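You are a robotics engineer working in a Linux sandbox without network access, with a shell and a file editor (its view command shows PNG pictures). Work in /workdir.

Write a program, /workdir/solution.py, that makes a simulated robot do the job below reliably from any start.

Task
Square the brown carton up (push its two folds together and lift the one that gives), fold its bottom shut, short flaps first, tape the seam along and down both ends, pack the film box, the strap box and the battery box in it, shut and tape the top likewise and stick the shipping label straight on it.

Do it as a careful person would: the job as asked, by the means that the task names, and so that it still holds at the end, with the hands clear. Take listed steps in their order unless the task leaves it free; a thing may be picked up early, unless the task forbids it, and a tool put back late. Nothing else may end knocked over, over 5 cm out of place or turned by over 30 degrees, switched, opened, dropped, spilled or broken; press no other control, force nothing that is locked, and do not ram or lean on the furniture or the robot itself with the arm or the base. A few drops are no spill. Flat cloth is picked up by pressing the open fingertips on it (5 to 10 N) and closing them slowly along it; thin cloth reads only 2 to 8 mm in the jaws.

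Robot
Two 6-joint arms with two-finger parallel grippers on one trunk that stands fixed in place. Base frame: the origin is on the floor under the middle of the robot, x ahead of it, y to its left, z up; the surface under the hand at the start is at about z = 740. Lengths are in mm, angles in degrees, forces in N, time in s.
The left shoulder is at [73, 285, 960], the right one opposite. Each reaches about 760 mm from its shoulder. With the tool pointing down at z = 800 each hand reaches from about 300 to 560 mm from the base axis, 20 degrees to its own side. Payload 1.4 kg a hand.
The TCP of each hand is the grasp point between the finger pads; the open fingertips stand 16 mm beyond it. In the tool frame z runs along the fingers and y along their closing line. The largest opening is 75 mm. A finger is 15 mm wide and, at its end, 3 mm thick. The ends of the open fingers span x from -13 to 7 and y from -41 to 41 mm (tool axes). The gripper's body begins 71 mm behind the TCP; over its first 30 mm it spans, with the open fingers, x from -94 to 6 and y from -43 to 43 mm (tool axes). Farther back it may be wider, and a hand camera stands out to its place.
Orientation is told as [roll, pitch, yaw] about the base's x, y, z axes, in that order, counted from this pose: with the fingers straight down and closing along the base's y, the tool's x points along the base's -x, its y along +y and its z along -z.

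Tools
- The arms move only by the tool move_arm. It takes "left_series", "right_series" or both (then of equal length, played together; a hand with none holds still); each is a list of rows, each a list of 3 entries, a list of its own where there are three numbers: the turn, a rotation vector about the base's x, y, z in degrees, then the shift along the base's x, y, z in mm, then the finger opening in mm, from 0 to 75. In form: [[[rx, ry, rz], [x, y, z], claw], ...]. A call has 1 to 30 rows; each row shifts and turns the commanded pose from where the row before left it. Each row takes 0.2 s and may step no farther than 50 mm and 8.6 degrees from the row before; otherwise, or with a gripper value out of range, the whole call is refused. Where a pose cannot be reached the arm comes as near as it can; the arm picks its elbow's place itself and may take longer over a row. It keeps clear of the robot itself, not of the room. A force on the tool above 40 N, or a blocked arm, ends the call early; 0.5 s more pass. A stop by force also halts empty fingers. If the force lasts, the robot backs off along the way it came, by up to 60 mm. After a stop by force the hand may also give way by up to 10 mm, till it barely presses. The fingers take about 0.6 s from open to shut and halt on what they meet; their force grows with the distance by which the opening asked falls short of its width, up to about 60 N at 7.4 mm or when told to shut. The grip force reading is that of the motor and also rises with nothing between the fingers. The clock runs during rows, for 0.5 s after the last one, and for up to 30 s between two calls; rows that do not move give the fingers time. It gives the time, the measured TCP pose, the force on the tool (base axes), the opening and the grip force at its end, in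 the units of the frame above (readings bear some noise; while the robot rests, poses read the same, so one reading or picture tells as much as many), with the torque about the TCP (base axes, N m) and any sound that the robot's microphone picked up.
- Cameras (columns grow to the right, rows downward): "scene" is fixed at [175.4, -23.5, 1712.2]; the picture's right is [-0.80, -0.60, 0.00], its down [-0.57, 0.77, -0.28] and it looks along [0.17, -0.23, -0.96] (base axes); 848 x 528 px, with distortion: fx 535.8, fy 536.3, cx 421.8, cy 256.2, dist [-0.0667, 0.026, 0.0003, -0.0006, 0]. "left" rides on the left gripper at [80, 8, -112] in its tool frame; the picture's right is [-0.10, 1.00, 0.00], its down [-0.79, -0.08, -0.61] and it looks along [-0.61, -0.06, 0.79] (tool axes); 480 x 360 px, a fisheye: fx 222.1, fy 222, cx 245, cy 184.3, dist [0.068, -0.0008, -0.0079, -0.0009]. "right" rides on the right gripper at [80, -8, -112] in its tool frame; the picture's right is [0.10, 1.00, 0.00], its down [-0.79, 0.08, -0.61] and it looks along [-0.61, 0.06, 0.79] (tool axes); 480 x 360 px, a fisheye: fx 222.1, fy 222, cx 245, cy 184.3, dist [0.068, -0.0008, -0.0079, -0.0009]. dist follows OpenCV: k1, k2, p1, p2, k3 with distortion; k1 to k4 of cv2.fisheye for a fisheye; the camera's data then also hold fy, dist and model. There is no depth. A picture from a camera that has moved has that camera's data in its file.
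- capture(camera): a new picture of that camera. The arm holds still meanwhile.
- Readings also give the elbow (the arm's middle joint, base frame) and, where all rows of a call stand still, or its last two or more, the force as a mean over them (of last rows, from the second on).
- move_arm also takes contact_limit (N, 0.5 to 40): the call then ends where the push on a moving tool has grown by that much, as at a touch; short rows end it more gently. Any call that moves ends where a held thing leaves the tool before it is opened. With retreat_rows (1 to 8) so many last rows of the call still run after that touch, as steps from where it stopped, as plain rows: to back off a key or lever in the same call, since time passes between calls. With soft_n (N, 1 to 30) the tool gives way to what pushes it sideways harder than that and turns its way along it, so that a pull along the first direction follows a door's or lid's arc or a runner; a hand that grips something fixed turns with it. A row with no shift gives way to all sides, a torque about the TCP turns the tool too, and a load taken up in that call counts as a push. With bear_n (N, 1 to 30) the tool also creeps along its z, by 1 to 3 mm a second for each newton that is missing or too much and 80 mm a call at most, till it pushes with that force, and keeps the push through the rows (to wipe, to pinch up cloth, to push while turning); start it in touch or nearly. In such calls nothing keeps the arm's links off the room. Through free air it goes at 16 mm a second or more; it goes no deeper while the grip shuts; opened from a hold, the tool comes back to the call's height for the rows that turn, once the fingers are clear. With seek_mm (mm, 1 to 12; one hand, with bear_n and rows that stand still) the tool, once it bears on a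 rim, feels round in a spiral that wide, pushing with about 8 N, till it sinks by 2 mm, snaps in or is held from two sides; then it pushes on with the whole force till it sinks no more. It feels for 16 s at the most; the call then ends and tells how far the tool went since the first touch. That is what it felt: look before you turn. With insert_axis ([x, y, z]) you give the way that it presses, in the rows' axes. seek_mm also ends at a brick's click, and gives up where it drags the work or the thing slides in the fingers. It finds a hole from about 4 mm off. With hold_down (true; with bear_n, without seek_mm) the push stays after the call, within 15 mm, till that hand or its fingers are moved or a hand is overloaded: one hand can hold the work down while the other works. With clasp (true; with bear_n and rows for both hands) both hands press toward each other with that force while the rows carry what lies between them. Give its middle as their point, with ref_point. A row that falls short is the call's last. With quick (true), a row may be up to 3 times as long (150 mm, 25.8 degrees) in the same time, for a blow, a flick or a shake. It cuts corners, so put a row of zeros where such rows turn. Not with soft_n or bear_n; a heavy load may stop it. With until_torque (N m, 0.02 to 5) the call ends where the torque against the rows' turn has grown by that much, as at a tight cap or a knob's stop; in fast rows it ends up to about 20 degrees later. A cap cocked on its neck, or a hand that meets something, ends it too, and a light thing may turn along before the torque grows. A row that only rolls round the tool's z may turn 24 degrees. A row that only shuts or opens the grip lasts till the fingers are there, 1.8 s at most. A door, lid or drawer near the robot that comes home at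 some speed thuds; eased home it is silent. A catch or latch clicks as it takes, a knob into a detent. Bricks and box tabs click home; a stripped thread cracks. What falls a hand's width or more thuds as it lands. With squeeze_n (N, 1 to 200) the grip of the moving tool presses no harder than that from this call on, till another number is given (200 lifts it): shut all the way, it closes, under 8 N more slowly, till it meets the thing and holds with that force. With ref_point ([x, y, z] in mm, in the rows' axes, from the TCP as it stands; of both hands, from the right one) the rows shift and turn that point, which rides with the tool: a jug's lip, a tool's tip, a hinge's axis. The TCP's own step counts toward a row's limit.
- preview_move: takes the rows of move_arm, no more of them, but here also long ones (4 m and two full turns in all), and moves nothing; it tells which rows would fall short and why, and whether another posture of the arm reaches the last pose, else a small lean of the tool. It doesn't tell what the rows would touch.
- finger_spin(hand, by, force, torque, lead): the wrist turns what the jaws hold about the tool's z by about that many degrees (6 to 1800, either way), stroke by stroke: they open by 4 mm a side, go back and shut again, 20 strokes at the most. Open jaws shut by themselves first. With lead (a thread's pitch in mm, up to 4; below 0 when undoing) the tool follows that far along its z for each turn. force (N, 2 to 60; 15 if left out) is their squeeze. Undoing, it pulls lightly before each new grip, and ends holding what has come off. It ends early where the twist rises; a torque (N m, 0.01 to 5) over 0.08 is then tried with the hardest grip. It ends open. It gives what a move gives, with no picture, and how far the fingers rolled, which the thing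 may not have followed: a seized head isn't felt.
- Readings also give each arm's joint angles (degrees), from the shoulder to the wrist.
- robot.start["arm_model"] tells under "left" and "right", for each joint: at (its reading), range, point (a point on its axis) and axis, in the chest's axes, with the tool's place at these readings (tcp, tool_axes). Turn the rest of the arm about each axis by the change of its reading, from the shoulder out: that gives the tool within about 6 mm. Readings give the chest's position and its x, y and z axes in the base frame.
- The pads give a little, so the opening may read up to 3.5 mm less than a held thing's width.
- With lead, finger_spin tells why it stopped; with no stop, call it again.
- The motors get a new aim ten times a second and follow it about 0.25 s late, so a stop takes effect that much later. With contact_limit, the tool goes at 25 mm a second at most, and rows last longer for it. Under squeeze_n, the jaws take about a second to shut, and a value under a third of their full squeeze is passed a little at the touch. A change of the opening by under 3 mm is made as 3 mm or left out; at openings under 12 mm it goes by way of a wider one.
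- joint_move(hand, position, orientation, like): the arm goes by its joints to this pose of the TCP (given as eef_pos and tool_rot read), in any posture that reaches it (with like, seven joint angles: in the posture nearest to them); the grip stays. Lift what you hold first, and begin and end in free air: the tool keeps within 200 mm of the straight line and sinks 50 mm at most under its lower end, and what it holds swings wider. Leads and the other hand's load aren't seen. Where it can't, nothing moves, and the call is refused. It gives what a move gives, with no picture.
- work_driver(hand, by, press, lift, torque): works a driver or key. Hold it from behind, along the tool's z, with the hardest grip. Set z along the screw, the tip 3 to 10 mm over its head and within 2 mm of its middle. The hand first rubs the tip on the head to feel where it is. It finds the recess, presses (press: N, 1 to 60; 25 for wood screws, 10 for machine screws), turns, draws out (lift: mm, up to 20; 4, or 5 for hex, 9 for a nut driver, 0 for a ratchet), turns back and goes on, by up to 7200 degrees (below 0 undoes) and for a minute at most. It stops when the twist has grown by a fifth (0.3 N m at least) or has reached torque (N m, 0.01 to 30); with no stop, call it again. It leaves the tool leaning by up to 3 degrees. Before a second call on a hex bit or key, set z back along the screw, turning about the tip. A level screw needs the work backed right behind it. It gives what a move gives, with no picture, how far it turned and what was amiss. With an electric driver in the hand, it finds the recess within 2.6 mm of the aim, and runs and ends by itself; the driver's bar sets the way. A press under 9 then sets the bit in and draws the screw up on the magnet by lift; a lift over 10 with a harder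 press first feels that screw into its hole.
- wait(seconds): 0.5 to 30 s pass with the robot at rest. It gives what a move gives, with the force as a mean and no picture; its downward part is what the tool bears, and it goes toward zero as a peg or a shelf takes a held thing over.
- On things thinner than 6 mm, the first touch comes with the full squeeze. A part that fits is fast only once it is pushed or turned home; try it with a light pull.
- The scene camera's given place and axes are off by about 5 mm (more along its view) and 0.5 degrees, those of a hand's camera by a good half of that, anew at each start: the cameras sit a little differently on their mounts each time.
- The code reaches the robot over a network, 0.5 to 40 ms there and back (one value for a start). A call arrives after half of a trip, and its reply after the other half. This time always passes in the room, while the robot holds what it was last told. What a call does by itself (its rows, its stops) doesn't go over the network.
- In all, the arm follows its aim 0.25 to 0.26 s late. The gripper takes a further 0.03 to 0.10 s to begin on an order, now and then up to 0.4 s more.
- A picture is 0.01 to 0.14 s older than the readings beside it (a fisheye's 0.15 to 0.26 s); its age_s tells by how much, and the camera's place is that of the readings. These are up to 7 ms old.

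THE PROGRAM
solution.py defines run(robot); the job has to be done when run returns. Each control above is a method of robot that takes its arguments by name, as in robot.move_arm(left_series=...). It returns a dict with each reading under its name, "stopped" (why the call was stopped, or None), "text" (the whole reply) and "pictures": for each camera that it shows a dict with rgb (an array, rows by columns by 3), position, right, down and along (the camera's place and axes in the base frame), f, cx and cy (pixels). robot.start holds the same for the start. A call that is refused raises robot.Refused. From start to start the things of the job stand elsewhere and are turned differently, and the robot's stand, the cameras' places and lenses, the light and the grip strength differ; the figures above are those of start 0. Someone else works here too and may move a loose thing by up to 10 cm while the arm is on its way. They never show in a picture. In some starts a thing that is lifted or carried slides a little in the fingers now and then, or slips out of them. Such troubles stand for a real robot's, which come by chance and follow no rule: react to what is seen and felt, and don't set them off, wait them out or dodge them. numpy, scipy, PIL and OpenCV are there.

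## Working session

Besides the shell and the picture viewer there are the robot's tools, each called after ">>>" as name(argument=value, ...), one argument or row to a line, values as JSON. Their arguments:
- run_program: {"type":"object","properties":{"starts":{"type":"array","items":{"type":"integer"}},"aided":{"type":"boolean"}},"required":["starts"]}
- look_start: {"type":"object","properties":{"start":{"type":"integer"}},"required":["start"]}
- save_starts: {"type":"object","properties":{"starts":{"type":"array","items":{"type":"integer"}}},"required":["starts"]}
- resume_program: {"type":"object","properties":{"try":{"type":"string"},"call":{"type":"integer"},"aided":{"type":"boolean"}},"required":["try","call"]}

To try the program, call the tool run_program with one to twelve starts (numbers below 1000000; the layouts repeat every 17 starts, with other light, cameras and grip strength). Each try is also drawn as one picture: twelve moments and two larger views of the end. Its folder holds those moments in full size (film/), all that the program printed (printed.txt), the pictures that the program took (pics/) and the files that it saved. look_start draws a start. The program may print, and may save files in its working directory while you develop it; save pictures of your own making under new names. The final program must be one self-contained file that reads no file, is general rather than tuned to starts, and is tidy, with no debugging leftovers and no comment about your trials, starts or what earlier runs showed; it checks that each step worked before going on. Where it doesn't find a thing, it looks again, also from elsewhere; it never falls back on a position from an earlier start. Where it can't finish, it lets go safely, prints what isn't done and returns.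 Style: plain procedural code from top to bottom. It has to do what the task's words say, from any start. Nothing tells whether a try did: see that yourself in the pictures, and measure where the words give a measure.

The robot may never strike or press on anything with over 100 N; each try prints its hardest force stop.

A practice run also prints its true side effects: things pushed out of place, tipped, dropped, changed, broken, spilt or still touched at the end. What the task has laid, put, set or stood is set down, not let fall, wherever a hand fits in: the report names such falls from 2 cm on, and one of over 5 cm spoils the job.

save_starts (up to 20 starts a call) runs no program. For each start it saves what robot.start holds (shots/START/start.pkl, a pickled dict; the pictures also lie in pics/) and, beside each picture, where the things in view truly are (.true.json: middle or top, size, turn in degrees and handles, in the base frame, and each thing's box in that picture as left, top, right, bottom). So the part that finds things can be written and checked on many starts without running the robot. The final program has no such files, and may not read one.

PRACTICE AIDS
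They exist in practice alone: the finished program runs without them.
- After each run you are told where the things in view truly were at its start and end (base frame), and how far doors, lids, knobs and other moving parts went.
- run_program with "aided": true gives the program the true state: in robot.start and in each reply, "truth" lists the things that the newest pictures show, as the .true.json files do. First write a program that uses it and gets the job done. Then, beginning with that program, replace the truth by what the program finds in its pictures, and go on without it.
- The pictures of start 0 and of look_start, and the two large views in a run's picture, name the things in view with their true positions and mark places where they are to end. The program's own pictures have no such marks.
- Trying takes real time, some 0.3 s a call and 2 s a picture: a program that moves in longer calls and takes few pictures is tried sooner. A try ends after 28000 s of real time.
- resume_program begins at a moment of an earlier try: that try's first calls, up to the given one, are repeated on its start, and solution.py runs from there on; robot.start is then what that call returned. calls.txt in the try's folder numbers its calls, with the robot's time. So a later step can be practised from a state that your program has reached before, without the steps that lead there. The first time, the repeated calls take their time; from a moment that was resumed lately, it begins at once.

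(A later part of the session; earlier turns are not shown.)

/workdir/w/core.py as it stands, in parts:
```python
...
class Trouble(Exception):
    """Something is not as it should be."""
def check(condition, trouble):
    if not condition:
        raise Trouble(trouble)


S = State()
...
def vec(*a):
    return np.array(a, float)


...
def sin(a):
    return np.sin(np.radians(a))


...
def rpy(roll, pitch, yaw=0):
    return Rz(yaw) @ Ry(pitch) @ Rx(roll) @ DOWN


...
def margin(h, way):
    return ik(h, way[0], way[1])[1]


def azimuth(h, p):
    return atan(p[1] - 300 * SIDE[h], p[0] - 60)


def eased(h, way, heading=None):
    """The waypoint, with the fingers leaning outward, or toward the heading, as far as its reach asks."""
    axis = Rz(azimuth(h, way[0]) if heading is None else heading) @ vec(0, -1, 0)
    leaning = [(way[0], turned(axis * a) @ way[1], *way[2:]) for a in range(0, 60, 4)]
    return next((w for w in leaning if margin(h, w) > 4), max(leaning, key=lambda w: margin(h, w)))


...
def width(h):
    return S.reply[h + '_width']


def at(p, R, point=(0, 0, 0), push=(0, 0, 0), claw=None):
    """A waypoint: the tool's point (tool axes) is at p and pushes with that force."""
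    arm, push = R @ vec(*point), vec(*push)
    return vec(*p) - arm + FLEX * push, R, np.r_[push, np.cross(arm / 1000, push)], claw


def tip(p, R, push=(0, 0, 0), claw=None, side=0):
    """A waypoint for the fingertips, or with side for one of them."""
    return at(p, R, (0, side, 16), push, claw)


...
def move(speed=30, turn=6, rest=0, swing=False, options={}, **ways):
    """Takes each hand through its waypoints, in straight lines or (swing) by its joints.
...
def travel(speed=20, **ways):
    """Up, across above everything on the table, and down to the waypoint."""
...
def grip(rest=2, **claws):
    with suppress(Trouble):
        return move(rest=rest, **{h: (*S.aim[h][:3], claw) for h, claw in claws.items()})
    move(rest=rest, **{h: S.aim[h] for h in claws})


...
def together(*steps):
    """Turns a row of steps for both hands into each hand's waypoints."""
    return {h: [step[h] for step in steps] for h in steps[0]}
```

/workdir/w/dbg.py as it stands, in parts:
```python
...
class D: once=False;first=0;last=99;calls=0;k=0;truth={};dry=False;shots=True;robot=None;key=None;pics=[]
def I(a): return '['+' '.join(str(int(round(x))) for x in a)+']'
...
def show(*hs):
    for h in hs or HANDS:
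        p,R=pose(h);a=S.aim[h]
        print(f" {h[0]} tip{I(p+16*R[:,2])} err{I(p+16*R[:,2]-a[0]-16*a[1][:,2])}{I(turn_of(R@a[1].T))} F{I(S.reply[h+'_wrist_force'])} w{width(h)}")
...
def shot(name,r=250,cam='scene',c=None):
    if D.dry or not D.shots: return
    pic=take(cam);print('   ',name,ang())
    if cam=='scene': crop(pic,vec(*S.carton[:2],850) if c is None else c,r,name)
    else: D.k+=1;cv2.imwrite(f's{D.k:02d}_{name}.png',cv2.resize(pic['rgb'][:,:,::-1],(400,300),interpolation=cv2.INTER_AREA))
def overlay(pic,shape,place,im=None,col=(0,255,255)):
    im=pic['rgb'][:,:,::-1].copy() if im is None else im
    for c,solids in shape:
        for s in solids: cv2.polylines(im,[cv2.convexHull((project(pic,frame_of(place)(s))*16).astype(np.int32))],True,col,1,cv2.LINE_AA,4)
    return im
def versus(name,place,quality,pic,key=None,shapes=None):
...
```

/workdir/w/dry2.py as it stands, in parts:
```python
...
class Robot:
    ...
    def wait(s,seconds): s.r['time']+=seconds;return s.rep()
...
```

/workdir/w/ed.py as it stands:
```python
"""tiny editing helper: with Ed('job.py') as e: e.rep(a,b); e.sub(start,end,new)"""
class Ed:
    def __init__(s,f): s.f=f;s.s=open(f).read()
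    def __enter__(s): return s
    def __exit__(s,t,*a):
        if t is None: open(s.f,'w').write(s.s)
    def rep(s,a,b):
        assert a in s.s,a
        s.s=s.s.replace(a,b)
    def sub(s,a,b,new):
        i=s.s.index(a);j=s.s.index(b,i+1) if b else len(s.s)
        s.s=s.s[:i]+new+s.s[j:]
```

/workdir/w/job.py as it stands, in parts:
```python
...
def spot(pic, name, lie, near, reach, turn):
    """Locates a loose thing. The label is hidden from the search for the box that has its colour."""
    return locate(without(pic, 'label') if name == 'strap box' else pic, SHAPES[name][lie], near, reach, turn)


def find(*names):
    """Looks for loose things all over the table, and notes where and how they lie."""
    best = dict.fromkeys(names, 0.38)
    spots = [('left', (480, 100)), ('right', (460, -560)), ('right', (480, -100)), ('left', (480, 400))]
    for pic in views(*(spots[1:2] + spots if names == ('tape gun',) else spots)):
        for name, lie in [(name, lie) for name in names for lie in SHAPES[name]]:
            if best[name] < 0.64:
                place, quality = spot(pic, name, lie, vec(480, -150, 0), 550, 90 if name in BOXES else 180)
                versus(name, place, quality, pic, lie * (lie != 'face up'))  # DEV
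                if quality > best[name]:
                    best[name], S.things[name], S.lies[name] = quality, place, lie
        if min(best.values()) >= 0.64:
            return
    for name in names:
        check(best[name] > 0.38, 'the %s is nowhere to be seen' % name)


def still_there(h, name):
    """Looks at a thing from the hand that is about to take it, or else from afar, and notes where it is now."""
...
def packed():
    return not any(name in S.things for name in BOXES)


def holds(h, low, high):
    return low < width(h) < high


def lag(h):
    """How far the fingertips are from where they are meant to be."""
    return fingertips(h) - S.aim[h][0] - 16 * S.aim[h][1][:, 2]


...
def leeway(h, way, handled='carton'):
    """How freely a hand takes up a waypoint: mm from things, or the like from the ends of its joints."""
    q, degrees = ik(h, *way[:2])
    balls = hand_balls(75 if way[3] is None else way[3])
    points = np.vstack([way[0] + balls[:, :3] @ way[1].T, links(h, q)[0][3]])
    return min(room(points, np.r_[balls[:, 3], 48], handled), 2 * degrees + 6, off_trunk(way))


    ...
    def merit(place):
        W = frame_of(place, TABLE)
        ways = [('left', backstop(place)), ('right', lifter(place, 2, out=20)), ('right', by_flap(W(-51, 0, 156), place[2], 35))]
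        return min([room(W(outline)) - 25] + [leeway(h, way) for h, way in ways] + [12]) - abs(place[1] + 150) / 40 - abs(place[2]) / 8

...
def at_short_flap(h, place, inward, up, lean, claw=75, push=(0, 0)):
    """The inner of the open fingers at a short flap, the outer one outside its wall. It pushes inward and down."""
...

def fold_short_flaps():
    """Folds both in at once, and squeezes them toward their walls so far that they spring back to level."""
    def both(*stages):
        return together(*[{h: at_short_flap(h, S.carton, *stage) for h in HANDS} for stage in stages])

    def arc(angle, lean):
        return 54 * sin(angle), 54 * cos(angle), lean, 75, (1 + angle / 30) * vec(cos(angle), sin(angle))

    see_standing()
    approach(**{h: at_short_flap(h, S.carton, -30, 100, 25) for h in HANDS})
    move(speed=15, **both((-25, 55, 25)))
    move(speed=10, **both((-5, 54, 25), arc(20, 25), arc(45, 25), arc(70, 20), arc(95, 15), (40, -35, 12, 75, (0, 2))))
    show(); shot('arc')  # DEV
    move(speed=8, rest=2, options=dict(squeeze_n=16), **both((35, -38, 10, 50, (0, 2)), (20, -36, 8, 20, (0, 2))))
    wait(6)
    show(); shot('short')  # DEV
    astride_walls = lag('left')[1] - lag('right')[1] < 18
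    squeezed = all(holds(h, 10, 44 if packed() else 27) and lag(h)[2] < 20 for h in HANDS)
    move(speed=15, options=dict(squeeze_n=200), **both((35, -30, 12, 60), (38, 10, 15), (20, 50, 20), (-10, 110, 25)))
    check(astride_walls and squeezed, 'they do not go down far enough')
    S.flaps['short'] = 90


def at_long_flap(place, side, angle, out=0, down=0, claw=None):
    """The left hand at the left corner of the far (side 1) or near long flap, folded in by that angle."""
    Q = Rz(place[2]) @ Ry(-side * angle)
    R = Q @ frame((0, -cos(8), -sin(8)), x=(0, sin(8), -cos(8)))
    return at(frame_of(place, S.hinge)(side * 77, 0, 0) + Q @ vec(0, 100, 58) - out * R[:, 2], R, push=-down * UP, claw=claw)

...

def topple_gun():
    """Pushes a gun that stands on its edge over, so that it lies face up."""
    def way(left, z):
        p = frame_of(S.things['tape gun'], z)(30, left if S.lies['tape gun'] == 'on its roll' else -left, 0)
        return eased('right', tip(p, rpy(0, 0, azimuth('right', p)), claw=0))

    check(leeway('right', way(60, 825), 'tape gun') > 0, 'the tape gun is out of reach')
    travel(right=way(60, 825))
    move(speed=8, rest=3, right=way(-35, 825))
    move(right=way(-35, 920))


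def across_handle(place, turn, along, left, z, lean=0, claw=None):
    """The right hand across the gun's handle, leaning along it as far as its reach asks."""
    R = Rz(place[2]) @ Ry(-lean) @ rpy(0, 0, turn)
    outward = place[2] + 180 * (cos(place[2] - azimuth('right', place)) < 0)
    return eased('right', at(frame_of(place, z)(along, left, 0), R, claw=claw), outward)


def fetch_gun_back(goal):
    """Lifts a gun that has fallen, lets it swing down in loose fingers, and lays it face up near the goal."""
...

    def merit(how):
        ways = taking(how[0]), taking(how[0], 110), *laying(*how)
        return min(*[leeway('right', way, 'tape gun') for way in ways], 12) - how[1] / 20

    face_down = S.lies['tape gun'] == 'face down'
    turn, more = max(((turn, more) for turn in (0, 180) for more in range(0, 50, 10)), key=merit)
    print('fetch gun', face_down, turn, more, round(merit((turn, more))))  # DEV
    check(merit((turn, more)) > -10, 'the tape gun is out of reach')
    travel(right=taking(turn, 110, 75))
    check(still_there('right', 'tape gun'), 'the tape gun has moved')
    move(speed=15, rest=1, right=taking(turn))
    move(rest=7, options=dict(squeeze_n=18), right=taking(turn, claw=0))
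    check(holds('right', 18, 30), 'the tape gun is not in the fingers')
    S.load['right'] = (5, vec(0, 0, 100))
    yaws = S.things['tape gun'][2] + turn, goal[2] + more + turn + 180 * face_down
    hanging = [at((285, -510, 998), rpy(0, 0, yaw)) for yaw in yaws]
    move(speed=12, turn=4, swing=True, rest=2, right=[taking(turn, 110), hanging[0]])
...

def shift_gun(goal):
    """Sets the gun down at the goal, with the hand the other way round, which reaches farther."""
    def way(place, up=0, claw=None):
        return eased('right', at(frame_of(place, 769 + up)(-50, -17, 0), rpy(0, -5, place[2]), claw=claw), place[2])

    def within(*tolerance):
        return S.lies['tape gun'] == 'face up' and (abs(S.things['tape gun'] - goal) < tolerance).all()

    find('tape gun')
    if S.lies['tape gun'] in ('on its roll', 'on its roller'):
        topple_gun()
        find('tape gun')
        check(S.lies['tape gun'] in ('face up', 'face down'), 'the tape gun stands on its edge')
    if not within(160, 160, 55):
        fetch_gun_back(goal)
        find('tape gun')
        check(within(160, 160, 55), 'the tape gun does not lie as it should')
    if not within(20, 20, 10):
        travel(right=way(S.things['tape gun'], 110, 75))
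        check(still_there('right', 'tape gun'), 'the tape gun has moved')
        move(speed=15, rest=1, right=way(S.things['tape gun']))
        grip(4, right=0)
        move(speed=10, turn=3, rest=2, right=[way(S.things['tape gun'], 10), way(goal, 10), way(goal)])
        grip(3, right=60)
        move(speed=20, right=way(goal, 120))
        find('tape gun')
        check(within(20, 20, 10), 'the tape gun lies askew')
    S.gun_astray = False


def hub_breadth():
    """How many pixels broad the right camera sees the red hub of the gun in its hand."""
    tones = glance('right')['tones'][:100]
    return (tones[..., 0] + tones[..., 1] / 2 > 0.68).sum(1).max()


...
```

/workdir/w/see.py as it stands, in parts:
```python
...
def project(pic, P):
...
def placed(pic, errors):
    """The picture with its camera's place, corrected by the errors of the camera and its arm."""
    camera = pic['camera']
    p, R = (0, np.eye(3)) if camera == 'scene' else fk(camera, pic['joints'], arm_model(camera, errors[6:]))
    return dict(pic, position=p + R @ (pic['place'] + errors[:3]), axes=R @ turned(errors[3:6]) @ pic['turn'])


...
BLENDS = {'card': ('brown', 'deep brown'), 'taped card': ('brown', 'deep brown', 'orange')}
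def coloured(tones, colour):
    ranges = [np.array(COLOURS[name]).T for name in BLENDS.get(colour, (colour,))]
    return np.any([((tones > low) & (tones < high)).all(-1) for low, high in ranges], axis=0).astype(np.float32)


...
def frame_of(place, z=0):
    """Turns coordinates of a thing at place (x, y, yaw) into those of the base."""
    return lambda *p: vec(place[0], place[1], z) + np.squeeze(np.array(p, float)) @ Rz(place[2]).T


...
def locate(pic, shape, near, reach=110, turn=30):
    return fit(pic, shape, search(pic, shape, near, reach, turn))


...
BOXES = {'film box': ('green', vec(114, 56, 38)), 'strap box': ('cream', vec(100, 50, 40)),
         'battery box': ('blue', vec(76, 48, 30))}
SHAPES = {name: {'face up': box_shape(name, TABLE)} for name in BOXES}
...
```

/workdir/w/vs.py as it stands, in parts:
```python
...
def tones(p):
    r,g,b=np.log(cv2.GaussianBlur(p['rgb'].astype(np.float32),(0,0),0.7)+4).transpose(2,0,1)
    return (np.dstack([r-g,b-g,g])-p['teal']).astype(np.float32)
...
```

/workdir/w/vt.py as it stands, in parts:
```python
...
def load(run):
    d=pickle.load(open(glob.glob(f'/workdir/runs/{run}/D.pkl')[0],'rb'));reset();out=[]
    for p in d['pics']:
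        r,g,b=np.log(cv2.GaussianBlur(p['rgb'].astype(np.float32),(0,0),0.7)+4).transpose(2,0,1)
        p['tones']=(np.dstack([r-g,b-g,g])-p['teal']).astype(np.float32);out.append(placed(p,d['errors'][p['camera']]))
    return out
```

```bash
cd /workdir/w; cat t41.py; echo ------; cat t42.py; echo ------; cat dbg.py; echo -----; cat mk.sh; ls ../runs | tail -30
```

```text
import pickle,numpy as np,cv2
from job import *
from vs import tones
for run,after in (('102_start73',73),('102_start61',80)):
    Dd=pickle.load(open('/workdir/runs/%s/D.pkl'%run,'rb'));S.errors=Dd['errors'];k=0
    for p in Dd['pics']:
        if p['call']>after and k<5:
            k+=1;pic=placed(dict(p,tones=tones(p)),S.errors[p['camera']]);t=p['truth'].get('red tape gun')
            print(run,p['camera'],' '.join('%s %.2f'%(I(a),b) for a,b in (locate(pic,sh,vec(480,-150,0),550,180) for sh in SHAPES['tape gun'].values())),t and (I(t['centre']),t['yaw']))
------
import job,dbg
from job import *
def tidy():
    for k in range(4):
        try: shift_gun(handy(S.gun_home));return True
        except Trouble as t: print('Trying',t);let_go()
def test():
    S.hinge=917;S.carton=vec(410,-212,3)
    tidy()
    for k in range(3):
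        try:
            take_gun()
            carry_gun(at_handle(S.things['tape gun'], 60), over_gun(S.things['tape gun']), speed=15)
            carry_gun(at_roller(S.carton+(30,0,0),-190,(-60,-20,-100)[k],(100,95,105)[k]))
            S.load['right']=None;grip(5,right=26);wait(2);grip(right=60)
        except Trouble as t: print('Trying',t);let_go()
        print('DROP',k)
        if not tidy(): return
def run(robot):
    job.STEPS[2:]=[('test',test)];dbg.begin(job,robot,99,True,True)
------
"""development hooks: logging against the truth, pictures, saved states for resuming"""
from see import *
import pickle,os,sys,time
np.set_printoptions(precision=1,suppress=True,linewidth=200)
ST='/workdir/w/st3/';os.makedirs(ST,exist_ok=True)
class D: once=False;first=0;last=99;calls=0;k=0;truth={};dry=False;shots=True;robot=None;key=None;pics=[]
def I(a): return '['+' '.join(str(int(round(x))) for x in a)+']'
class Counted:
    def __init__(s,r): s.r=r;s.start=r.start;s.Refused=r.Refused
    def __getattr__(s,n):
        def call(**k):
            D.calls+=1;r=getattr(s.r,n)(**k)
            if n=='capture' and 'truth' in r: D.truth={t['name']:t for t in r['truth']}
            return r
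        return call
def begin(job,robot,last=99,shots=True,once=False):
    D.once=once
    sys.stdout=open('log.txt','w',buffering=1)
    D.first,D.last,D.calls,D.k,D.state,D.shots,D.pics=0,last,0,0,None,shots,[];S.keep=lambda p:D.pics.append({k:v for k,v in p.items() if k!='tones'}|dict(truth=D.truth,call=D.calls,teal=S.teal[p['camera']]))
    r=robot.start
    if r['time']>0:
        key=np.array([r['time'],r['left_eef_pos'][0],r['right_eef_pos'][1]])
        d,_,f=min((np.abs((np.array([float(x) for x in f[:-4].split('_')])-key)*[2,1,1]).max(),-os.path.getmtime(ST+f),f) for f in os.listdir(ST))
        assert d<3,('no state',d)
        D.first,D.calls,D.state=pickle.load(open(ST+f,'rb'))
    try: job.run(Counted(robot))
    finally:
        if not D.dry: pickle.dump(dict(pics=D.pics,errors=S.errors),open('D.pkl','wb'))
        print('END t',S.reply['time'],'calls',D.calls)
def skip(n):
    if n<D.first or n>D.last+1: return True
    if n==D.first and D.state:
        S.__dict__.update(D.state);S.lies={k:'face up' for k in SHAPES}|S.lies
    r=S.reply
    if not D.dry: pickle.dump((n,D.calls,{k:v for k,v in S.__dict__.items() if k not in('robot','reply','keep')}),open(ST+'%s_%s_%s.pkl'%(r['time'],r['left_eef_pos'][0],r['right_eef_pos'][1]),'wb'))
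    print('== step',n,'call',D.calls,'t',r['time']);return n>D.last
def show(*hs):
    for h in hs or HANDS:
        p,R=pose(h);a=S.aim[h]
        print(f" {h[0]} tip{I(p+16*R[:,2])} err{I(p+16*R[:,2]-a[0]-16*a[1][:,2])}{I(turn_of(R@a[1].T))} F{I(S.reply[h+'_wrist_force'])} w{width(h)}")
def crop(pic,c,r,name,im=None):
    u,v=project(pic,c);k=int(r*pic['f']/np.linalg.norm(c-pic['position']))
    im=cv2.getRectSubPix(np.ascontiguousarray(pic['rgb'][:,:,::-1]) if im is None else im,(2*k,2*k),(float(u),float(v)))
    D.k+=1;cv2.imwrite(f's{D.k:02d}_{name}.png',cv2.resize(im,(400,400),interpolation=cv2.INTER_CUBIC))
def ang():
    s=''
    for n,t in sorted(D.truth.items()):
        if 'now' in t and abs(t['now'])>1: s+=' '+''.join(w[:2] for w in n.split()[2:])+f"={t['now']:.0f}"
    t=D.truth.get('brown carton');return s+(f" {I(t['centre'])} {t['yaw']} {t['tilt']}" if t else '')
def shot(name,r=250,cam='scene',c=None):
    if D.dry or not D.shots: return
    pic=take(cam);print('   ',name,ang())
    if cam=='scene': crop(pic,vec(*S.carton[:2],850) if c is None else c,r,name)
    else: D.k+=1;cv2.imwrite(f's{D.k:02d}_{name}.png',cv2.resize(pic['rgb'][:,:,::-1],(400,300),interpolation=cv2.INTER_AREA))
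def overlay(pic,shape,place,im=None,col=(0,255,255)):
    im=pic['rgb'][:,:,::-1].copy() if im is None else im
    for c,solids in shape:
        for s in solids: cv2.polylines(im,[cv2.convexHull((project(pic,frame_of(place)(s))*16).astype(np.int32))],True,col,1,cv2.LINE_AA,4)
    return im
def versus(name,place,quality,pic,key=None,shapes=None):
    if place is None: print('  see',name,'nothing');return
    t=D.truth.get({'label':'shipping label','tape gun':'red tape gun'}.get(name,name))
    if name=='carton':
        tr=ang()
        if D.shots and key!=0: crop(pic,vec(*place[:2],850),250,'see',overlay(pic,shapes[key],place))
    else: tr=f"true {I(t.get('centre',t.get('top')))} {t['yaw']}" if t else ''
    print(f"  see {name} {pic['camera']} {I(place)} q{quality:.2f} {key if key is not None else ''}",tr)

def pivot(stage):
    if D.dry or not D.shots: return
    take('scene');t=D.truth.get('brown carton');w=D.truth.get('brown carton back wall');o=''
    if t and w:
        a,b=vec(*t['centre']),vec(*w['centre']);u=unit(b-a);v=np.cross(u,Rz(stage[1])[:,1]);v=-v
        o=f"theta {atan(u[2],-u[0]):.0f} mid {I((a+b)/2)} grip "+' '.join(I([(fingertips(h)-(a+b)/2)@k for k in (u,v)]) for h in HANDS)
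    print('  P',I(stage[0]),stage[2],o,'Fy',I([S.reply[h+'_wrist_force'][1] for h in HANDS]))

def rel(tag):
    if D.dry or not D.shots: return
    pic=take('scene');t=D.truth.get('red tape gun');p,R=pose('right')
    print(' ',tag,'w',width('right'),'gf',S.reply['right_grasp_force'],I(p),t and (I(t['centre']),t['yaw'],t.get('tilt')),'F',I(S.reply['right_wrist_force']),S.heard[-2:])
    crop(pic,p-vec(0,0,80),250,tag)
-----
#!/bin/bash
# mk.sh LAST [shots]: development solution.py that runs w/job.py up to step LAST
cat > /workdir/solution.py <<X
import sys; sys.path.insert(0,'/workdir/w')
import job,dbg
def run(robot): dbg.begin(job,robot,${1:-99},${2:-True},${3:-False})
X
097_start57
097_start58
097_start68
097_start69
097_start70
098_start58
099_start59
099_start60
099_start61
099_start62
099_start63
099_start64
099_start65
099_start66
099_start67
099_start73
099_start74
099_start87
100_start57
100_start73
100_start74
101_start68
102_start61
102_start66
102_start68
102_start73
103_start57
103_start66
103_start68
103_start73
```

```bash
cd /workdir/w; cat > t43.py <<'E'
import pickle,numpy as np,cv2,glob
from job import *
from vs import tones
out=[];keep=[]
for run in sorted(glob.glob('/workdir/runs/10[0-3]_*'))+['/workdir/runs/099_start73','/workdir/runs/099_start74','/workdir/runs/099_start62','/workdir/runs/099_start67']:
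    try: Dd=pickle.load(open(run+'/D.pkl','rb'))
    except Exception as e: print(run,e);continue
    S.errors=Dd['errors'];seen=set()
    for p in Dd['pics']:
        t=p['truth'].get('red tape gun')
        if not t or 'joints' in p and p['camera']=='left': continue
        tilt=t.get('tilt',0) or 0
        if 30<tilt<150 and t['centre'][2]<830 and t['centre'][2]>740:
            key=(p['camera'],tuple(np.round(np.array(t['centre'])/10)))
            if key in seen: continue
            seen.add(key)
            pic=placed(dict(p,tones=tones(p)),S.errors[p['camera']])
            keep.append((run[-11:],pic,t))
            print(len(keep)-1,run[-11:],p['call'],p['camera'],I(t['centre']),t['yaw'],tilt)
pickle.dump(keep,open('edge.pkl','wb'))
E
python3 t43.py
```

```text
/workdir/runs/101_start68 [Errno 2] No such file or directory: '/workdir/runs/101_start68/D.pkl'
0 102_start66 121 right [386 -620 827] -96.0 90
1 102_start73 80 right [447 -576 789] 105.0 90
2 103_start68 107 right [477 -607 789] 78.0 90
3 103_start68 215 right [462 -351 798] 95.0 89
4 103_start73 78 right [478 -613 789] 99.0 90
5 103_start73 105 right [542 -597 789] 100.0 90
```

```bash
cd /workdir/w; cat > t43.py <<'E'
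import pickle,numpy as np,cv2,glob
from job import *
from vs import tones
keep=[];ims=[]
for run,call in (('102_start73',80),('103_start68',107),('103_start68',215),('103_start73',78),('103_start73',105)):
    Dd=pickle.load(open('/workdir/runs/'+run+'/D.pkl','rb'));S.errors=Dd['errors']
    i=[k for k,p in enumerate(Dd['pics']) if p['call']==call][0];t=Dd['pics'][i]['truth']['red tape gun']
    for p in Dd['pics'][i-1:i+2]:
        pic=placed(dict(p,tones=tones(p)),S.errors[p['camera']])
        keep.append((run,pic,t))
        r=[locate(pic,sh,vec(480,-150,0),550,180) for sh in SHAPES['tape gun'].values()]
        print(len(keep)-1,run,p['call'],p['camera'],' '.join('%s %.2f'%(I(a),b) for a,b in r),'|',I(t['centre']),t['yaw'],'red tape gun' in p['truth'])
        k=int(np.argmax([b for a,b in r]));im=overlay(pic,list(SHAPES['tape gun'].values())[k],r[k][0])
        c=vec(*t['centre']);u,v=project(pic,c);n=int(190*pic['f']/np.linalg.norm(c-pic['position']))
        ims.append(cv2.resize(cv2.getRectSubPix(im,(2*n,2*n),(float(u),float(v))),(300,300),interpolation=cv2.INTER_CUBIC))
pickle.dump(keep,open('edge.pkl','wb'))
cv2.imwrite('a.png',np.vstack([np.hstack(ims[k::3]) for k in range(3)]))
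E
python3 t43.py
```

```text
0 102_start73 77 scene [448 -589 98] 0.05 [808 -383 150] 0.25 [449 -580 106] 0.66 [452 -584 105] 0.36 | [447 -576 789] 105.0 False
1 102_start73 80 right [474 -574 79] 0.12 [820 27 29] 0.25 [480 -515 -174] -0.08 [392 -441 114] -0.00 | [447 -576 789] 105.0 True
2 102_start73 84 left [458 -650 -78] 0.13 [720 -634 75] 0.25 [464 -585 115] 0.25 [472 -638 108] 0.25 | [447 -576 789] 105.0 False
3 103_start68 104 scene [480 -610 62] 0.21 [308 318 174] 0.25 [468 -605 79] 0.50 [472 -624 77] 0.14 | [477 -607 789] 78.0 False
4 103_start68 107 right [552 -622 25] 0.25 [628 -598 -139] 0.23 [512 -608 57] 0.19 [541 -633 41] 0.18 | [477 -607 789] 78.0 True
5 103_start68 111 left [520 -686 -66] 0.52 [627 -682 -75] 0.08 [469 -596 84] 0.45 [491 -586 -49] 0.09 | [477 -607 789] 78.0 False
6 103_start68 212 scene [456 -356 86] 0.32 [736 -440 144] 0.25 [458 -355 94] 0.50 [458 -372 98] 0.23 | [462 -351 798] 95.0 False
7 103_start68 215 right [473 -342 76] 0.48 [445 -347 111] 0.13 [472 -346 88] 0.29 [507 -346 74] 0.13 | [462 -351 798] 95.0 True
8 103_start68 219 left [480 -390 -56] 0.37 [638 -524 -151] 0.25 [507 -361 127] 0.25 [445 -294 -52] 0.25 | [462 -351 798] 95.0 False
9 103_start73 75 scene [486 -627 86] 0.09 [804 -387 150] 0.25 [480 -618 100] 0.57 [489 -644 100] 0.19 | [478 -613 789] 99.0 False
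10 103_start73 78 right [523 -609 65] -0.02 [816 26 29] 0.25 [520 -557 -182] 0.24 [456 -534 -65] -0.18 | [478 -613 789] 99.0 True
11 103_start73 82 left [514 -723 -72] 0.25 [720 -620 75] 0.25 [508 -620 118] 0.25 [508 -722 96] 0.23 | [478 -613 789] 99.0 False
12 103_start73 102 scene [552 -610 86] 0.12 [808 -384 150] 0.25 [542 -602 101] 0.52 [550 -622 100] 0.16 | [542 -597 789] 100.0 False
13 103_start73 105 right [571 -610 70] 0.06 [820 30 27] 0.25 [544 -530 -54] -0.27 [654 -586 -9] 0.04 | [542 -597 789] 100.0 True
14 103_start73 109 left [577 -683 -68] 0.25 [672 -678 -80] 0.25 [574 -591 130] 0.25 [585 -707 100] 0.23 | [542 -597 789] 100.0 False
```

View /workdir/w/a.png

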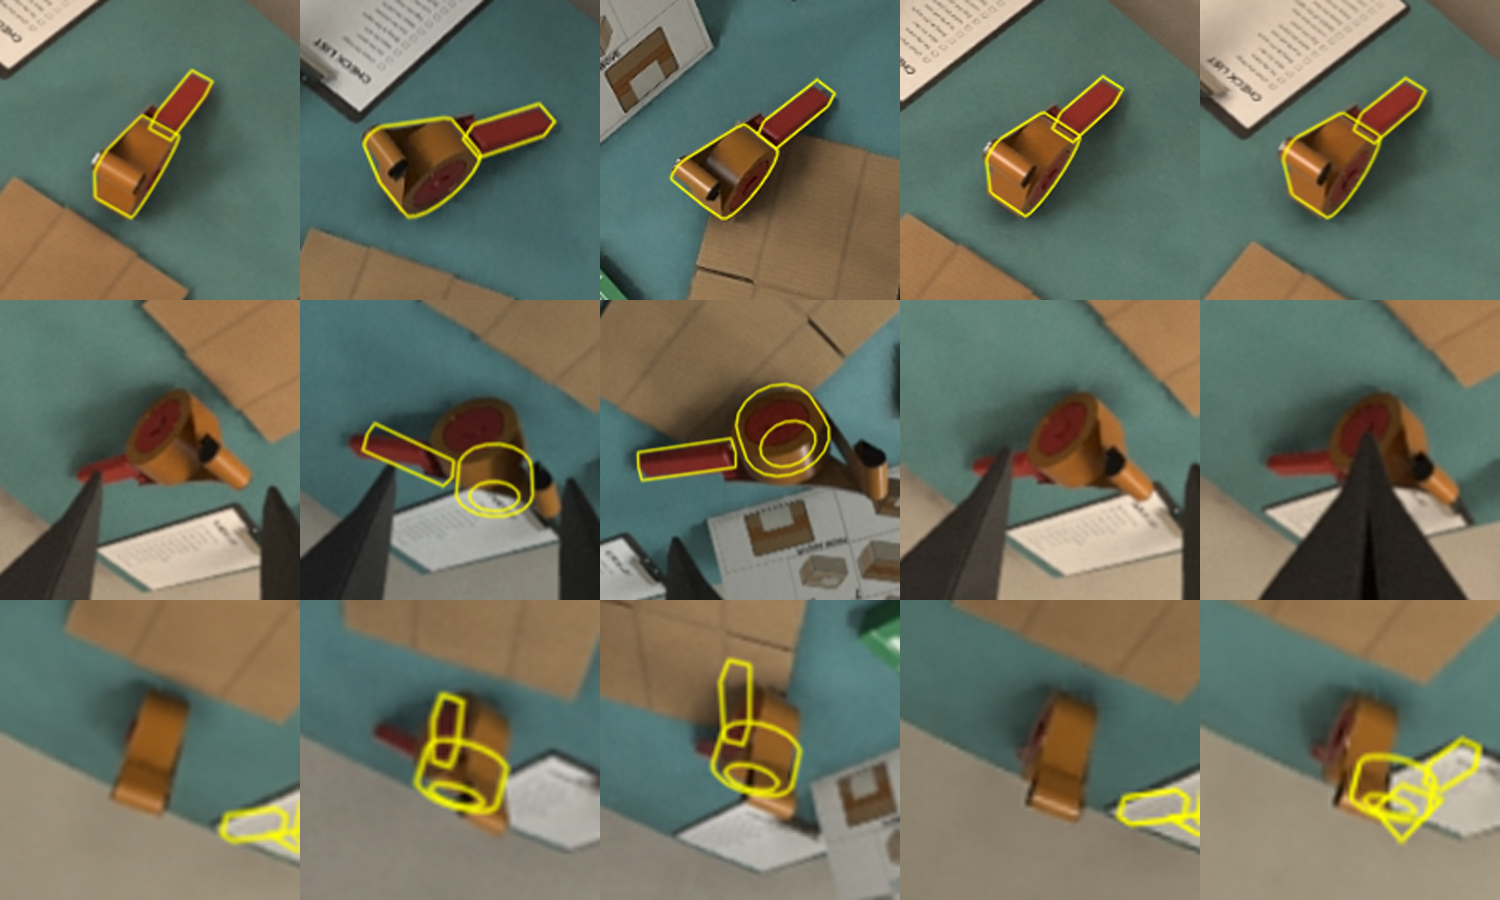

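```bash
cd /workdir/w; cat > t44.py <<'E'
import pickle,numpy as np,cv2,glob
from job import *
import see
from vs import tones
BLENDS['gun']=('orange','red','deep brown')
BLENDS['gun2']=('orange','red')
def var(sh,c): return [(c,sh[0][1]),sh[1]]
G=SHAPES['tape gun']
shapes={'up':G['face up'],'down':G['face down'],'roll':G['on its roll'],'roll2':var(G['on its roll'],'gun2'),'roll3':var(G['on its roll'],'gun'),'rr2':var(G['on its roller'],'gun2'),'rr3':var(G['on its roller'],'gun')}
print(list(shapes))
keep=pickle.load(open('edge.pkl','rb'))
for run,pic,t in keep[::3]:
    print(run,' '.join('%.2f'%locate(pic,sh,vec(480,-550,0),250,180)[1] for sh in shapes.values()))
for run in ('103_start57','103_start66','103_start68','102_start61','100_start74','099_start60','099_start63','099_start87'):
    Dd=pickle.load(open('/workdir/runs/'+run+'/D.pkl','rb'));S.errors=Dd['errors'];seen=[]
    for p in Dd['pics']:
        if p['camera']!='scene': continue
        pic=placed(dict(p,tones=tones(p)),S.errors['scene'])
        if len(seen)>5: break
        red=coloured(pic['tones'],'red');c=np.argwhere(red>0).mean(0)
        if any(np.linalg.norm(c-s)<6 for s in seen): continue
        seen.append(c)
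        t=p['truth'].get('red tape gun')
        print(run,p['call'],' '.join('%.2f'%locate(pic,sh,vec(480,-550,0),250,180)[1] for sh in shapes.values()),t and (I(t['centre']),t['yaw'],t.get('tilt')))
E
time python3 t44.py
```

```text
['up', 'down', 'roll', 'roll2', 'roll3', 'rr2', 'rr3']
102_start73 0.05 0.25 0.67 0.67 0.69 0.36 0.38
103_start68 0.21 0.25 0.50 0.53 0.60 0.18 0.23
103_start68 0.32 0.25 0.50 0.56 0.63 0.30 0.42
103_start73 0.09 0.25 0.57 0.58 0.60 0.21 0.22
103_start73 0.12 0.25 0.52 0.54 0.58 0.15 0.21
103_start57 3 0.81 0.32 0.41 0.58 0.61 0.34 0.35 None
103_start57 75 0.26 0.64 0.25 0.30 0.30 0.13 0.13 None
103_start57 97 0.17 0.70 0.07 0.14 0.17 0.23 0.23 ('[303 -478 907]', 91.0, 114)
103_start57 101 0.31 0.17 0.57 0.61 0.62 0.47 0.48 ('[480 -602 919]', 8.0, 60)
103_start57 104 0.72 0.28 0.36 0.52 0.55 0.31 0.31 ('[448 -623 770]', 10.0, 3)
103_start57 109 0.80 0.32 0.40 0.56 0.59 0.33 0.34 None
103_start66 3 0.77 0.14 0.20 0.45 0.45 0.35 0.36 None
103_start66 67 0.79 0.14 0.26 0.53 0.54 0.40 0.41 None
103_start66 80 0.79 0.15 0.26 0.54 0.55 0.41 0.41 None
103_start66 100 0.76 0.17 0.39 0.68 0.69 0.37 0.37 None
103_start66 117 0.76 0.17 0.39 0.66 0.67 0.37 0.37 None
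103_start66 135 0.75 0.17 0.39 0.68 0.69 0.37 0.37 None
103_start68 3 0.78 0.27 0.38 0.55 0.57 0.34 0.34 None
103_start68 72 0.78 0.29 0.40 0.58 0.60 0.35 0.35 None
103_start68 104 0.21 0.25 0.50 0.53 0.60 0.18 0.23 None
103_start68 158 0.57 0.29 0.08 0.49 0.49 0.42 0.42 ('[269 -499 986]', 114.0, 16)
103_start68 161 0.02 0.25 0.28 0.32 0.37 0.34 0.36 ('[387 -692 980]', -169.0, 72)
103_start68 164 0.15 0.49 0.10 0.09 0.10 0.15 0.16 ('[250 -715 772]', -169.0, 2)
102_start61 3 0.80 0.28 0.40 0.58 0.60 0.35 0.36 None
102_start61 68 0.69 0.31 0.43 0.59 0.59 0.41 0.41 ('[527 -577 880]', 21.0, 1)
102_start61 72 0.28 0.26 0.61 0.46 0.46 0.61 0.61 ('[428 -476 1105]', 86.0, 91)
102_start61 77 0.00 0.25 0.00 0.00 0.01 0.00 0.00 None
102_start61 141 0.00 0.25 0.00 0.00 0.01 0.00 0.02 None
102_start61 183 0.00 0.25 0.00 0.00 0.01 0.00 0.00 None
100_start74 3 0.79 0.26 0.38 0.57 0.58 0.35 0.35 None
100_start74 62 0.66 0.25 0.40 0.49 0.50 0.34 0.36 ('[418 -615 864]', 10.0, 14)
100_start74 65 0.63 0.33 0.41 0.70 0.70 0.45 0.45 ('[435 -575 922]', 31.0, 21)
100_start74 67 0.62 0.25 0.29 0.75 0.75 0.56 0.56 ('[440 -535 971]', 52.0, 42)
100_start74 71 0.35 0.20 0.48 0.41 0.41 0.55 0.55 ('[443 -491 1055]', 71.0, 88)
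100_start74 73 0.30 0.31 0.50 0.57 0.55 0.65 0.65 ('[453 -479 1113]', 33.0, 106)
099_start60 3 0.80 0.26 0.35 0.52 0.55 0.34 0.35 None
099_start60 106 0.54 0.25 0.14 0.15 0.15 0.24 0.24 ('[364 -516 769]', 10.0, 0)
099_start60 116 0.54 0.26 0.30 0.41 0.43 0.30 0.32 ('[364 -516 769]', 10.0, 0)
099_start60 154 0.65 0.25 0.28 0.24 0.23 0.25 0.25 None
099_start60 167 0.39 0.65 0.28 0.29 0.31 0.26 0.28 ('[364 -516 769]', 10.0, 0)
099_start60 170 0.19 0.53 0.15 0.15 0.25 0.07 0.22 None
099_start63 3 0.79 0.19 0.24 0.45 0.47 0.33 0.33 None
099_start63 67 0.15 0.43 0.11 0.11 0.11 0.06 0.05 ('[414 -666 769]', 10.0, 0)
099_start63 123 0.22 0.53 0.15 0.17 0.19 0.13 0.16 None
099_start63 185 0.66 0.22 0.24 0.14 0.14 0.38 0.38 ('[415 -664 888]', 10.0, 0)
099_start63 192 0.13 0.60 0.17 0.17 0.23 0.13 0.27 ('[421 -268 1071]', 78.0, 90)
099_start63 198 0.26 0.25 0.48 0.48 0.48 0.42 0.55 ('[431 -494 1152]', 89.0, 91)
099_start87 3 0.79 0.20 0.28 0.49 0.50 0.35 0.35 None
099_start87 119 0.13 -0.00 0.10 0.12 0.13 0.15 0.22 None
099_start87 181 0.66 0.23 0.28 0.38 0.40 0.37 0.38 ('[468 -663 885]', 10.0, 1)
099_start87 188 0.00 0.25 0.04 0.04 0.06 0.00 0.00 ('[399 -219 1070]', 60.0, 91)
099_start87 194 0.16 0.26 0.43 0.34 0.34 0.46 0.45 ('[397 -446 1149]', 87.0, 91)
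099_start87 259 0.12 0.25 0.09 0.09 0.09 0.08 0.08 ('[403 -251 1071]', 68.0, 91)/workdir/w/t44.py:20: RuntimeWarning: Mean of empty slice.
  red=coloured(pic['tones'],'red');c=np.argwhere(red>0).mean(0)
numpy/_core/_methods.py:136: RuntimeWarning: invalid value encountered in divide
  ret = um.true_divide(

real	2m20.891s
user	2m19.675s
sys	0m0.846s
```

```bash
cd /workdir/w; cp job.py job_v6.py; cp see.py see_v6.py; python3 - <<'E'
from ed import Ed
with Ed('job.py') as e:
    e.sub("        for name, lie in [(name, lie) for name in names","        if min(best.values())","""        for name in [name for name in names if best[name] < 0.64]:
            fits = {lie: spot(pic, name, lie, vec(480, -150, 0), 550, 90 if name in BOXES else 180) for lie in SHAPES[name]}
            lie, (place, quality) = max(fits.items(), key=lambda f: f[1][1])
            versus(name, place, quality, pic, lie * (lie != 'face up'))  # DEV
            contradicts = best[name] > 0.38 and lie != S.lies[name]
            if quality > best[name] + 0.15 * contradicts:
                best[name], S.things[name], S.lies[name] = quality, place, lie
""")
    e.sub("def topple_gun():","def across_handle(",'''def nudge_gun(along, z):
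    """Draws the shut fingers across the gun toward the arm's base, so far along it and at that height."""
    def way(outside, z):
        p = frame_of(place, z)(along, outside * np.copysign(1, sin(azimuth('right', place) - place[2])), 0)
        return eased('right', tip(p, rpy(0, 0, azimuth('right', p)), claw=0))

    place = S.things['tape gun']
    check(leeway('right', way(60, z), 'tape gun') > -5, 'the tape gun is out of reach')
    travel(right=way(60, z))
    move(speed=8, rest=3, right=way(-70, z))
    move(right=way(-70, 920))


''')
    e.rep("""    check(merit((turn, more)) > -10, 'the tape gun is out of reach')
""","""    if merit((turn, more)) < -10:
        return nudge_gun(-80, 757)
""")
    e.sub("def shift_gun(goal):","def hub_breadth(",'''def over_handle(place, up=0, claw=None):
    """The right hand on the gun's handle the other way round than for taping, which reaches farther."""
    return eased('right', at(frame_of(place, 769 + up)(-50, -17, 0), rpy(0, -5, place[2]), claw=claw), place[2])


def slide_gun(goal):
    travel(right=over_handle(S.things['tape gun'], 110, 75))
    check(still_there('right', 'tape gun'), 'the tape gun has moved')
    move(speed=15, rest=1, right=over_handle(S.things['tape gun']))
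    grip(4, right=0)
    move(speed=10, turn=3, rest=2, right=[over_handle(S.things['tape gun'], 10), over_handle(goal, 10), over_handle(goal)])
    grip(3, right=60)
    move(speed=20, right=over_handle(goal, 120))


def shift_gun(goal):
    """Brings the gun to lie face up at the goal, wherever and however it lies now."""
    for _ in range(5):
        find('tape gun')
        place, lie = S.things['tape gun'], S.lies['tape gun']
        off = abs(place - goal) if lie == 'face up' else np.full(3, np.inf)
        S.gun_astray = (off > (20, 20, 10)).any()
        if not S.gun_astray:
            return
        if (off < (160, 160, 55)).all() and margin('right', over_handle(place)) > -1:
            slide_gun(goal)
        elif lie in ('face up', 'face down'):
            fetch_gun_back(goal)
        else:
            nudge_gun(30, 825)
    raise Trouble('the tape gun does not lie as it should')


''')
E
cat t38.py; for s in 59 64 60 63 87 62; do echo "== $s"; grep -A14 "== step 17" ../runs/099_start$s/log.txt | cut -c1-170 | grep -v "^  see\|== step" | head -12; done
```

```text
import pickle,glob,numpy as np,sys,re
from core import *
for d in sorted(glob.glob('/workdir/runs/09[479]*')):
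    L=open(d+'/log.txt').read();m=re.search(r'== step 17 call (\d+)',L)
    if not m: continue
    c=int(m.group(1));D=pickle.load(open(d+'/D.pkl','rb'));T={}
    for p in D['pics']:
        if c-12<p['call']<c+4: T.update(p['truth'])
    a=T['brown carton'];yaw=(a['yaw']%180)-90;mid=vec(*a['centre'])+Rz(a['yaw'])@vec(0,-77,0);o=''
    w=T.get('brown carton back wall')
    if w: mid=(vec(*a['centre'])+w['centre'])/2
    for n in ('film box','strap box','battery box'):
        if n in T: q=(vec(*T[n]['centre'])-mid)@Rz(yaw);o+=f" {n[0]}[{q[0]:.0f} {q[1]:.0f} {T[n]['centre'][2]:.0f} {(T[n]['yaw']-yaw+45)%90-45:.0f} t{T[n].get('tilt')}]"
    s=L[m.end():].split('== step')[0];sh=[l for l in s.split('\n') if 'short' in l and 'leT' in l.replace('letofl','leT')]
    print(d[-11:],o,re.findall(r'(?:le|ri)tofl=(\d+)',sh[0]) if sh else '',re.findall(r' w([\d.]+)',s)[2:4])
== 59
 l tip[434 -85 814] err[6 -15 15][-4 -1 0] F[1 -1 5] w74.9
 r tip[435 -285 798] err[-2 2 0][1 1 0] F[0 1 5] w74.9
    arc  babofl=90 batofl=-1 bawa=92 lebofl=90 letofl=132 lewa=88 ribofl=90 ritofl=104 riwa=88 [361 -181 792] 91.0 90
 l tip[433 -79 814] err[6 -2 10][0 -2 1] F[-4 6 2] w20.6
 r tip[431 -272 800] err[-4 8 -3][1 1 0] F[5 1 1] w40.2
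    short  babofl=90 batofl=-1 bawa=92 lebofl=90 letofl=134 lewa=87 ribofl=90 ritofl=144 riwa=88 [360 -184 792] 91.0 90
 l tip[482 -91 904] err[4 5 13][-1 3 1] F[7 -1 5] w4.5
    down  babofl=90 batofl=22 bawa=91 lebofl=90 letofl=80 lewa=89 ribofl=90 ritofl=84 riwa=89 [365 -182 792] 93.0 90
Trying to fold the far top flap: it jams.
== 64
 l tip[433 -99 808] err[5 -12 10][-3 -1 0] F[1 0 6] w74.9
 r tip[417 -301 798] err[-1 3 0][1 1 0] F[0 2 5] w74.9
    arc  babofl=90 bawa=93 frbofl=90 lebofl=90 letofl=129 lewa=87 ribofl=90 ritofl=117 riwa=87 [358 -208 792] 87.0 90
 l tip[431 -104 812] err[6 -10 8][-2 -2 1] F[-7 8 2] w33.1
 r tip[414 -291 802] err[-2 7 -2][1 1 0] F[5 0 1] w39.5
    short  babofl=90 bawa=93 frbofl=90 lebofl=90 letofl=134 lewa=87 ribofl=90 ritofl=132 riwa=87 [358 -208 792] 87.0 90
 l tip[480 -112 910] err[5 3 19][-1 6 2] F[5 -1 8] w5.3
    down  babofl=90 batofl=16 bawa=90 frbofl=90 lebofl=90 letofl=80 lewa=90 ribofl=90 ritofl=79 riwa=90 [361 -208 793] 91.0 86
Trying to fold the far top flap: it jams.
== 60
 l tip[421 -80 806] err[6 -11 8][-3 -1 1] F[1 -2 5] w75.0
 r tip[416 -285 799] err[-4 0 1][1 1 0] F[0 0 6] w75.0
    arc  babofl=90 bawa=93 frbofl=90 lebofl=90 letofl=131 lewa=87 ribofl=90 ritofl=115 riwa=87 [344 -186 792] 91.0 90
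 l tip[419 -76 811] err[7 -1 7][0 -2 2] F[-4 6 2] w18.8
 r tip[411 -273 802] err[-6 6 -2][1 1 0] F[6 -1 1] w43.0
    short  babofl=90 bawa=93 frbofl=90 lebofl=90 letofl=134 lewa=87 ribofl=90 ritofl=150 riwa=87 [343 -188 792] 91.0 90
UNREACH left [431. -77. 854.] [ 38.  55. 124. -91.  47. -81.]
 l tip[429 -92 852] err[-5 1 -2][0 1 -2] F[-4 5 9] w2.7
    down  babofl=90 batofl=80 bawa=92 frbofl=90 lebofl=90 letofl=89 lewa=88 ribofl=90 ritofl=89 riwa=88 [346 -188 793] 90.0 90
== 63
 l tip[435 -86 811] err[6 -12 12][-3 -1 0] F[1 -2 6] w75.1
 r tip[413 -286 801] err[-3 5 3][1 1 0] F[0 1 7] w75.1
    arc  babofl=90 bawa=93 lebofl=90 letofl=125 lewa=87 ribofl=90 ritofl=112 riwa=87 [361 -188 792] 87.0 90
 l tip[433 -81 813] err[7 0 9][0 -2 1] F[-2 3 4] w19.7
 r tip[410 -279 807] err[-5 5 3][1 0 -1] F[4 0 0] w35.1
    short  babofl=90 bawa=93 lebofl=90 letofl=134 lewa=87 ribofl=90 ritofl=148 riwa=87 [360 -188 792] 87.0 90
 l tip[451 -92 852] err[-4 1 -1][0 1 -1] F[-4 2 9] w2.7
== 87
 l tip[403 -92 810] err[2 -16 12][-4 -1 0] F[1 -1 6] w75.0
 r tip[397 -293 798] err[-3 1 0][1 0 0] F[0 0 6] w75.0
    arc  babofl=90 bawa=93 frbofl=90 lebofl=90 letofl=127 lewa=87 ribofl=90 ritofl=111 riwa=87 [336 -191 792] 87.0 90
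 l tip[401 -87 810] err[3 -4 6][-1 -2 1] F[-2 2 4] w20.7
 r tip[392 -283 802] err[-5 4 -2][1 1 -1] F[6 -1 0] w38.6
    short  babofl=90 bawa=93 frbofl=90 lebofl=90 letofl=134 lewa=87 ribofl=90 ritofl=149 riwa=87 [336 -191 792] 87.0 90
UNREACH left [431. -90. 854.] [ 37.  55. 123. -92.  41. -77.]
 l tip[427 -105 850] err[-6 1 -3][0 1 -1] F[-4 5 9] w2.6
    down  babofl=90 batofl=80 bawa=92 frbofl=90 lebofl=90 letofl=89 ribofl=90 ritofl=89 riwa=88 [339 -189 793] 87.0 90
== 62
 l tip[445 -80 807] err[6 -9 9][-3 -1 0] F[1 -1 6] w75.1
 r tip[432 -286 798] err[-1 2 -1][1 1 0] F[0 1 5] w75.1
    arc  babofl=90 bawa=92 frbofl=90 lebofl=90 letofl=131 lewa=88 ribofl=90 ritofl=117 riwa=88 [362 -182 792] 89.0 90
 l tip[443 -80 807] err[7 -2 3][0 -2 1] F[-3 3 3] w19.6
 r tip[429 -273 801] err[-2 9 -3][2 1 0] F[4 0 0] w42.2
    short  babofl=90 bawa=92 frbofl=90 lebofl=90 letofl=132 lewa=88 ribofl=90 ritofl=152 riwa=88 [361 -184 792] 89.0 90
 l tip[452 -99 850] err[-5 0 -4][0 0 -2] F[-2 4 8] w2.6
    down  babofl=90 batofl=80 bawa=93 frbofl=90 lebofl=90 letofl=89 lewa=87 ritofl=90 riwa=87 [369 -194 793] 92.0 90
```

```bash
cd /workdir/w; python3 - <<'E'
from ed import Ed
with Ed('job.py') as e:
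    e.sub("def fold_short_flaps():","    def arc(angle, lean):",'''def fold_short_flaps():
    """Folds both in at once, and squeezes them toward their walls so far that they spring back to level.
    A flap that a packed box stops early is held for longer, so that it springs back less."""
    def both(*stages, hands=HANDS):
        return together(*[{h: at_short_flap(h, S.carton, *stage) for h in hands} for stage in stages])

''')
    e.sub("    wait(6)\n    show(); shot('short')","    check(astride_walls and squeezed","""    wait(6)
    show(); shot('short')  # DEV
    astride_walls = lag('left')[1] - lag('right')[1] < 18
    squeezed = all(holds(h, 10, 46 if packed() else 27) and lag(h)[2] < 20 for h in HANDS)
    stopped = [h for h in HANDS if packed() and width(h) > 28]
    for hands in ([h for h in HANDS if h not in stopped], stopped):
        if hands is stopped and stopped:
            wait(30)
            show(); shot('held')  # DEV
        if hands:
            stages = (35, -30, 12, 60), (38, 10, 15), (20, 50, 20), (-10, 110, 25)
            move(speed=15, options=dict(squeeze_n=200), **both(*stages, hands=hands))
""")
E
grep "== step 17" ../runs/099_start59/log.txt ../runs/099_start64/log.txt; ./mk.sh 19 True True; cat lg.sh st.sh
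```

```text
../runs/099_start59/log.txt:== step 17 call 432 t 909.6
../runs/099_start64/log.txt:== step 17 call 429 t 904.6
#!/bin/bash
# lg.sh [n-th last run] : filtered log
sed -E 's/ (ba|fr|le|ri)(bofl|wa)=[-0-9]+//g' $(ls -d /workdir/runs/*|tail -${1:-1}|head -1)/log.txt | cut -c1-${W:-130}
#!/bin/bash
# st.sh RUN FROM TO : log of these steps
awk -v a=$2 -v b=${3:-$2} '/^== step/{s=$3} s>=a&&s<=b' /workdir/runs/$1*/log.txt | sed -E 's/np.float64//g; s/ (ba|fr|le|ri)wa=[-0-9]+//g; s/(ba|fr|le|ri)bofl/\1B/g; s/(ba|fr|le|ri)tofl/\1T/g; s/Trying to [^:]*: /! /; s/ see carton//' | grep -v -E "${X:-zzz}" | cut -c1-${W:-120} | head -${N:-40}
```

>>> resume_program(
  try="099_start64",
  call=429,
  aided=true,
)

```text
start 64: the program ran to its end; ended at 1062 s after 58 calls; force stops 0; side effects: none; picture: runs/104_start64/film.png
truly, at the start (base frame, mm): brown carton middle [575.0, -266.0, 742.0], turned -114.0 degrees; film box middle [681.0, -52.0, 759.0], turned -22.0 degrees; brown carton inside top [534.0, -248.0, 818.0], turned -114.0 degrees; strap box middle [413.0, -71.0, 760.0], turned -21.0 degrees; battery box middle [387.0, 47.0, 755.0], turned 114.0 degrees; shipping label middle [513.0, 119.0, 815.0], turned -69.0 degrees; brown carton back bottom flap middle [434.0, -368.0, 751.0], turned to 0.0 degrees (shut 90.0, open 0.0); brown carton right bottom flap middle [423.0, -402.0, 744.0], turned to -0.0 degrees (shut 90.0, open 0.0); brown carton back wall middle [515.0, -403.0, 751.0], turned to 178.0 degrees (shut 90.0, open 0.0); brown carton front bottom flap middle [494.0, -231.0, 742.0], turned to 0.0 degrees (shut 90.0, open 0.0); brown carton left bottom flap middle [511.0, -200.0, 748.0], turned to 0.0 degrees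 (shut 90.0, open 0.0); brown carton left wall middle [589.0, -234.0, 748.0], turned to 2.0 degrees (shut 90.0, open 0.0); brown carton back top flap middle [596.0, -439.0, 751.0], turned to 0.0 degrees (shut 90.0, open 0.0); brown carton front top flap middle [656.0, -302.0, 742.0], turned to 0.0 degrees (shut 90.0, open 0.0); brown carton left top flap middle [667.0, -268.0, 748.0], turned to 0.0 degrees (shut 90.0, open 0.0); label feeder middle [537.0, 128.0, 777.0], turned -69.0 degrees
truly, at the end (base frame, mm): brown carton middle [365.0, -211.0, 792.0], turned 92.0 degrees; film box middle [475.0, -215.0, 766.0], turned 93.0 degrees; brown carton inside top [442.0, -209.0, 748.0], turned 92.0 degrees; strap box middle [405.0, -203.0, 767.0], turned 90.0 degrees; battery box middle [415.0, -203.0, 802.0], turned 5.0 degrees; shipping label middle [513.0, 119.0, 815.0], turned -69.0 degrees
truly, parts that move: brown carton back bottom flap turns from 90 (shut) to 0 (open) degrees: 0 at the start, -10.4 to 89.9 on the way, 89.9 at the end; brown carton right bottom flap turns from 90 (shut) to 0 (open) degrees: -0 at the start, -0.1 to 159.1 on the way, 89.7 at the end; brown carton back wall turns from 90 (shut) to 0 (open) degrees: 178 at the start, 45 to 178 on the way, 91 at the end; brown carton front bottom flap turns from 90 (shut) to 0 (open) degrees: 0 at the start, 0 to 90.4 on the way, 89.9 at the end; brown carton left bottom flap turns from 90 (shut) to 0 (open) degrees: 0 at the start, 0 to 157.9 on the way, 89.7 at the end; brown carton left wall turns from 90 (shut) to 0 (open) degrees: 2 at the start, 2 to 135 on the way, 87.4 at the end; brown carton back top flap turns from 90 (shut) to 0 (open) degrees: 0 at the start, -0.7 to 80.9 on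 the way, 44.4 at the end; brown carton front top flap turns from 90 (shut) to 0 (open) degrees: 0 at the start, -0.7 to 79.4 on the way, 45.2 at the end
```

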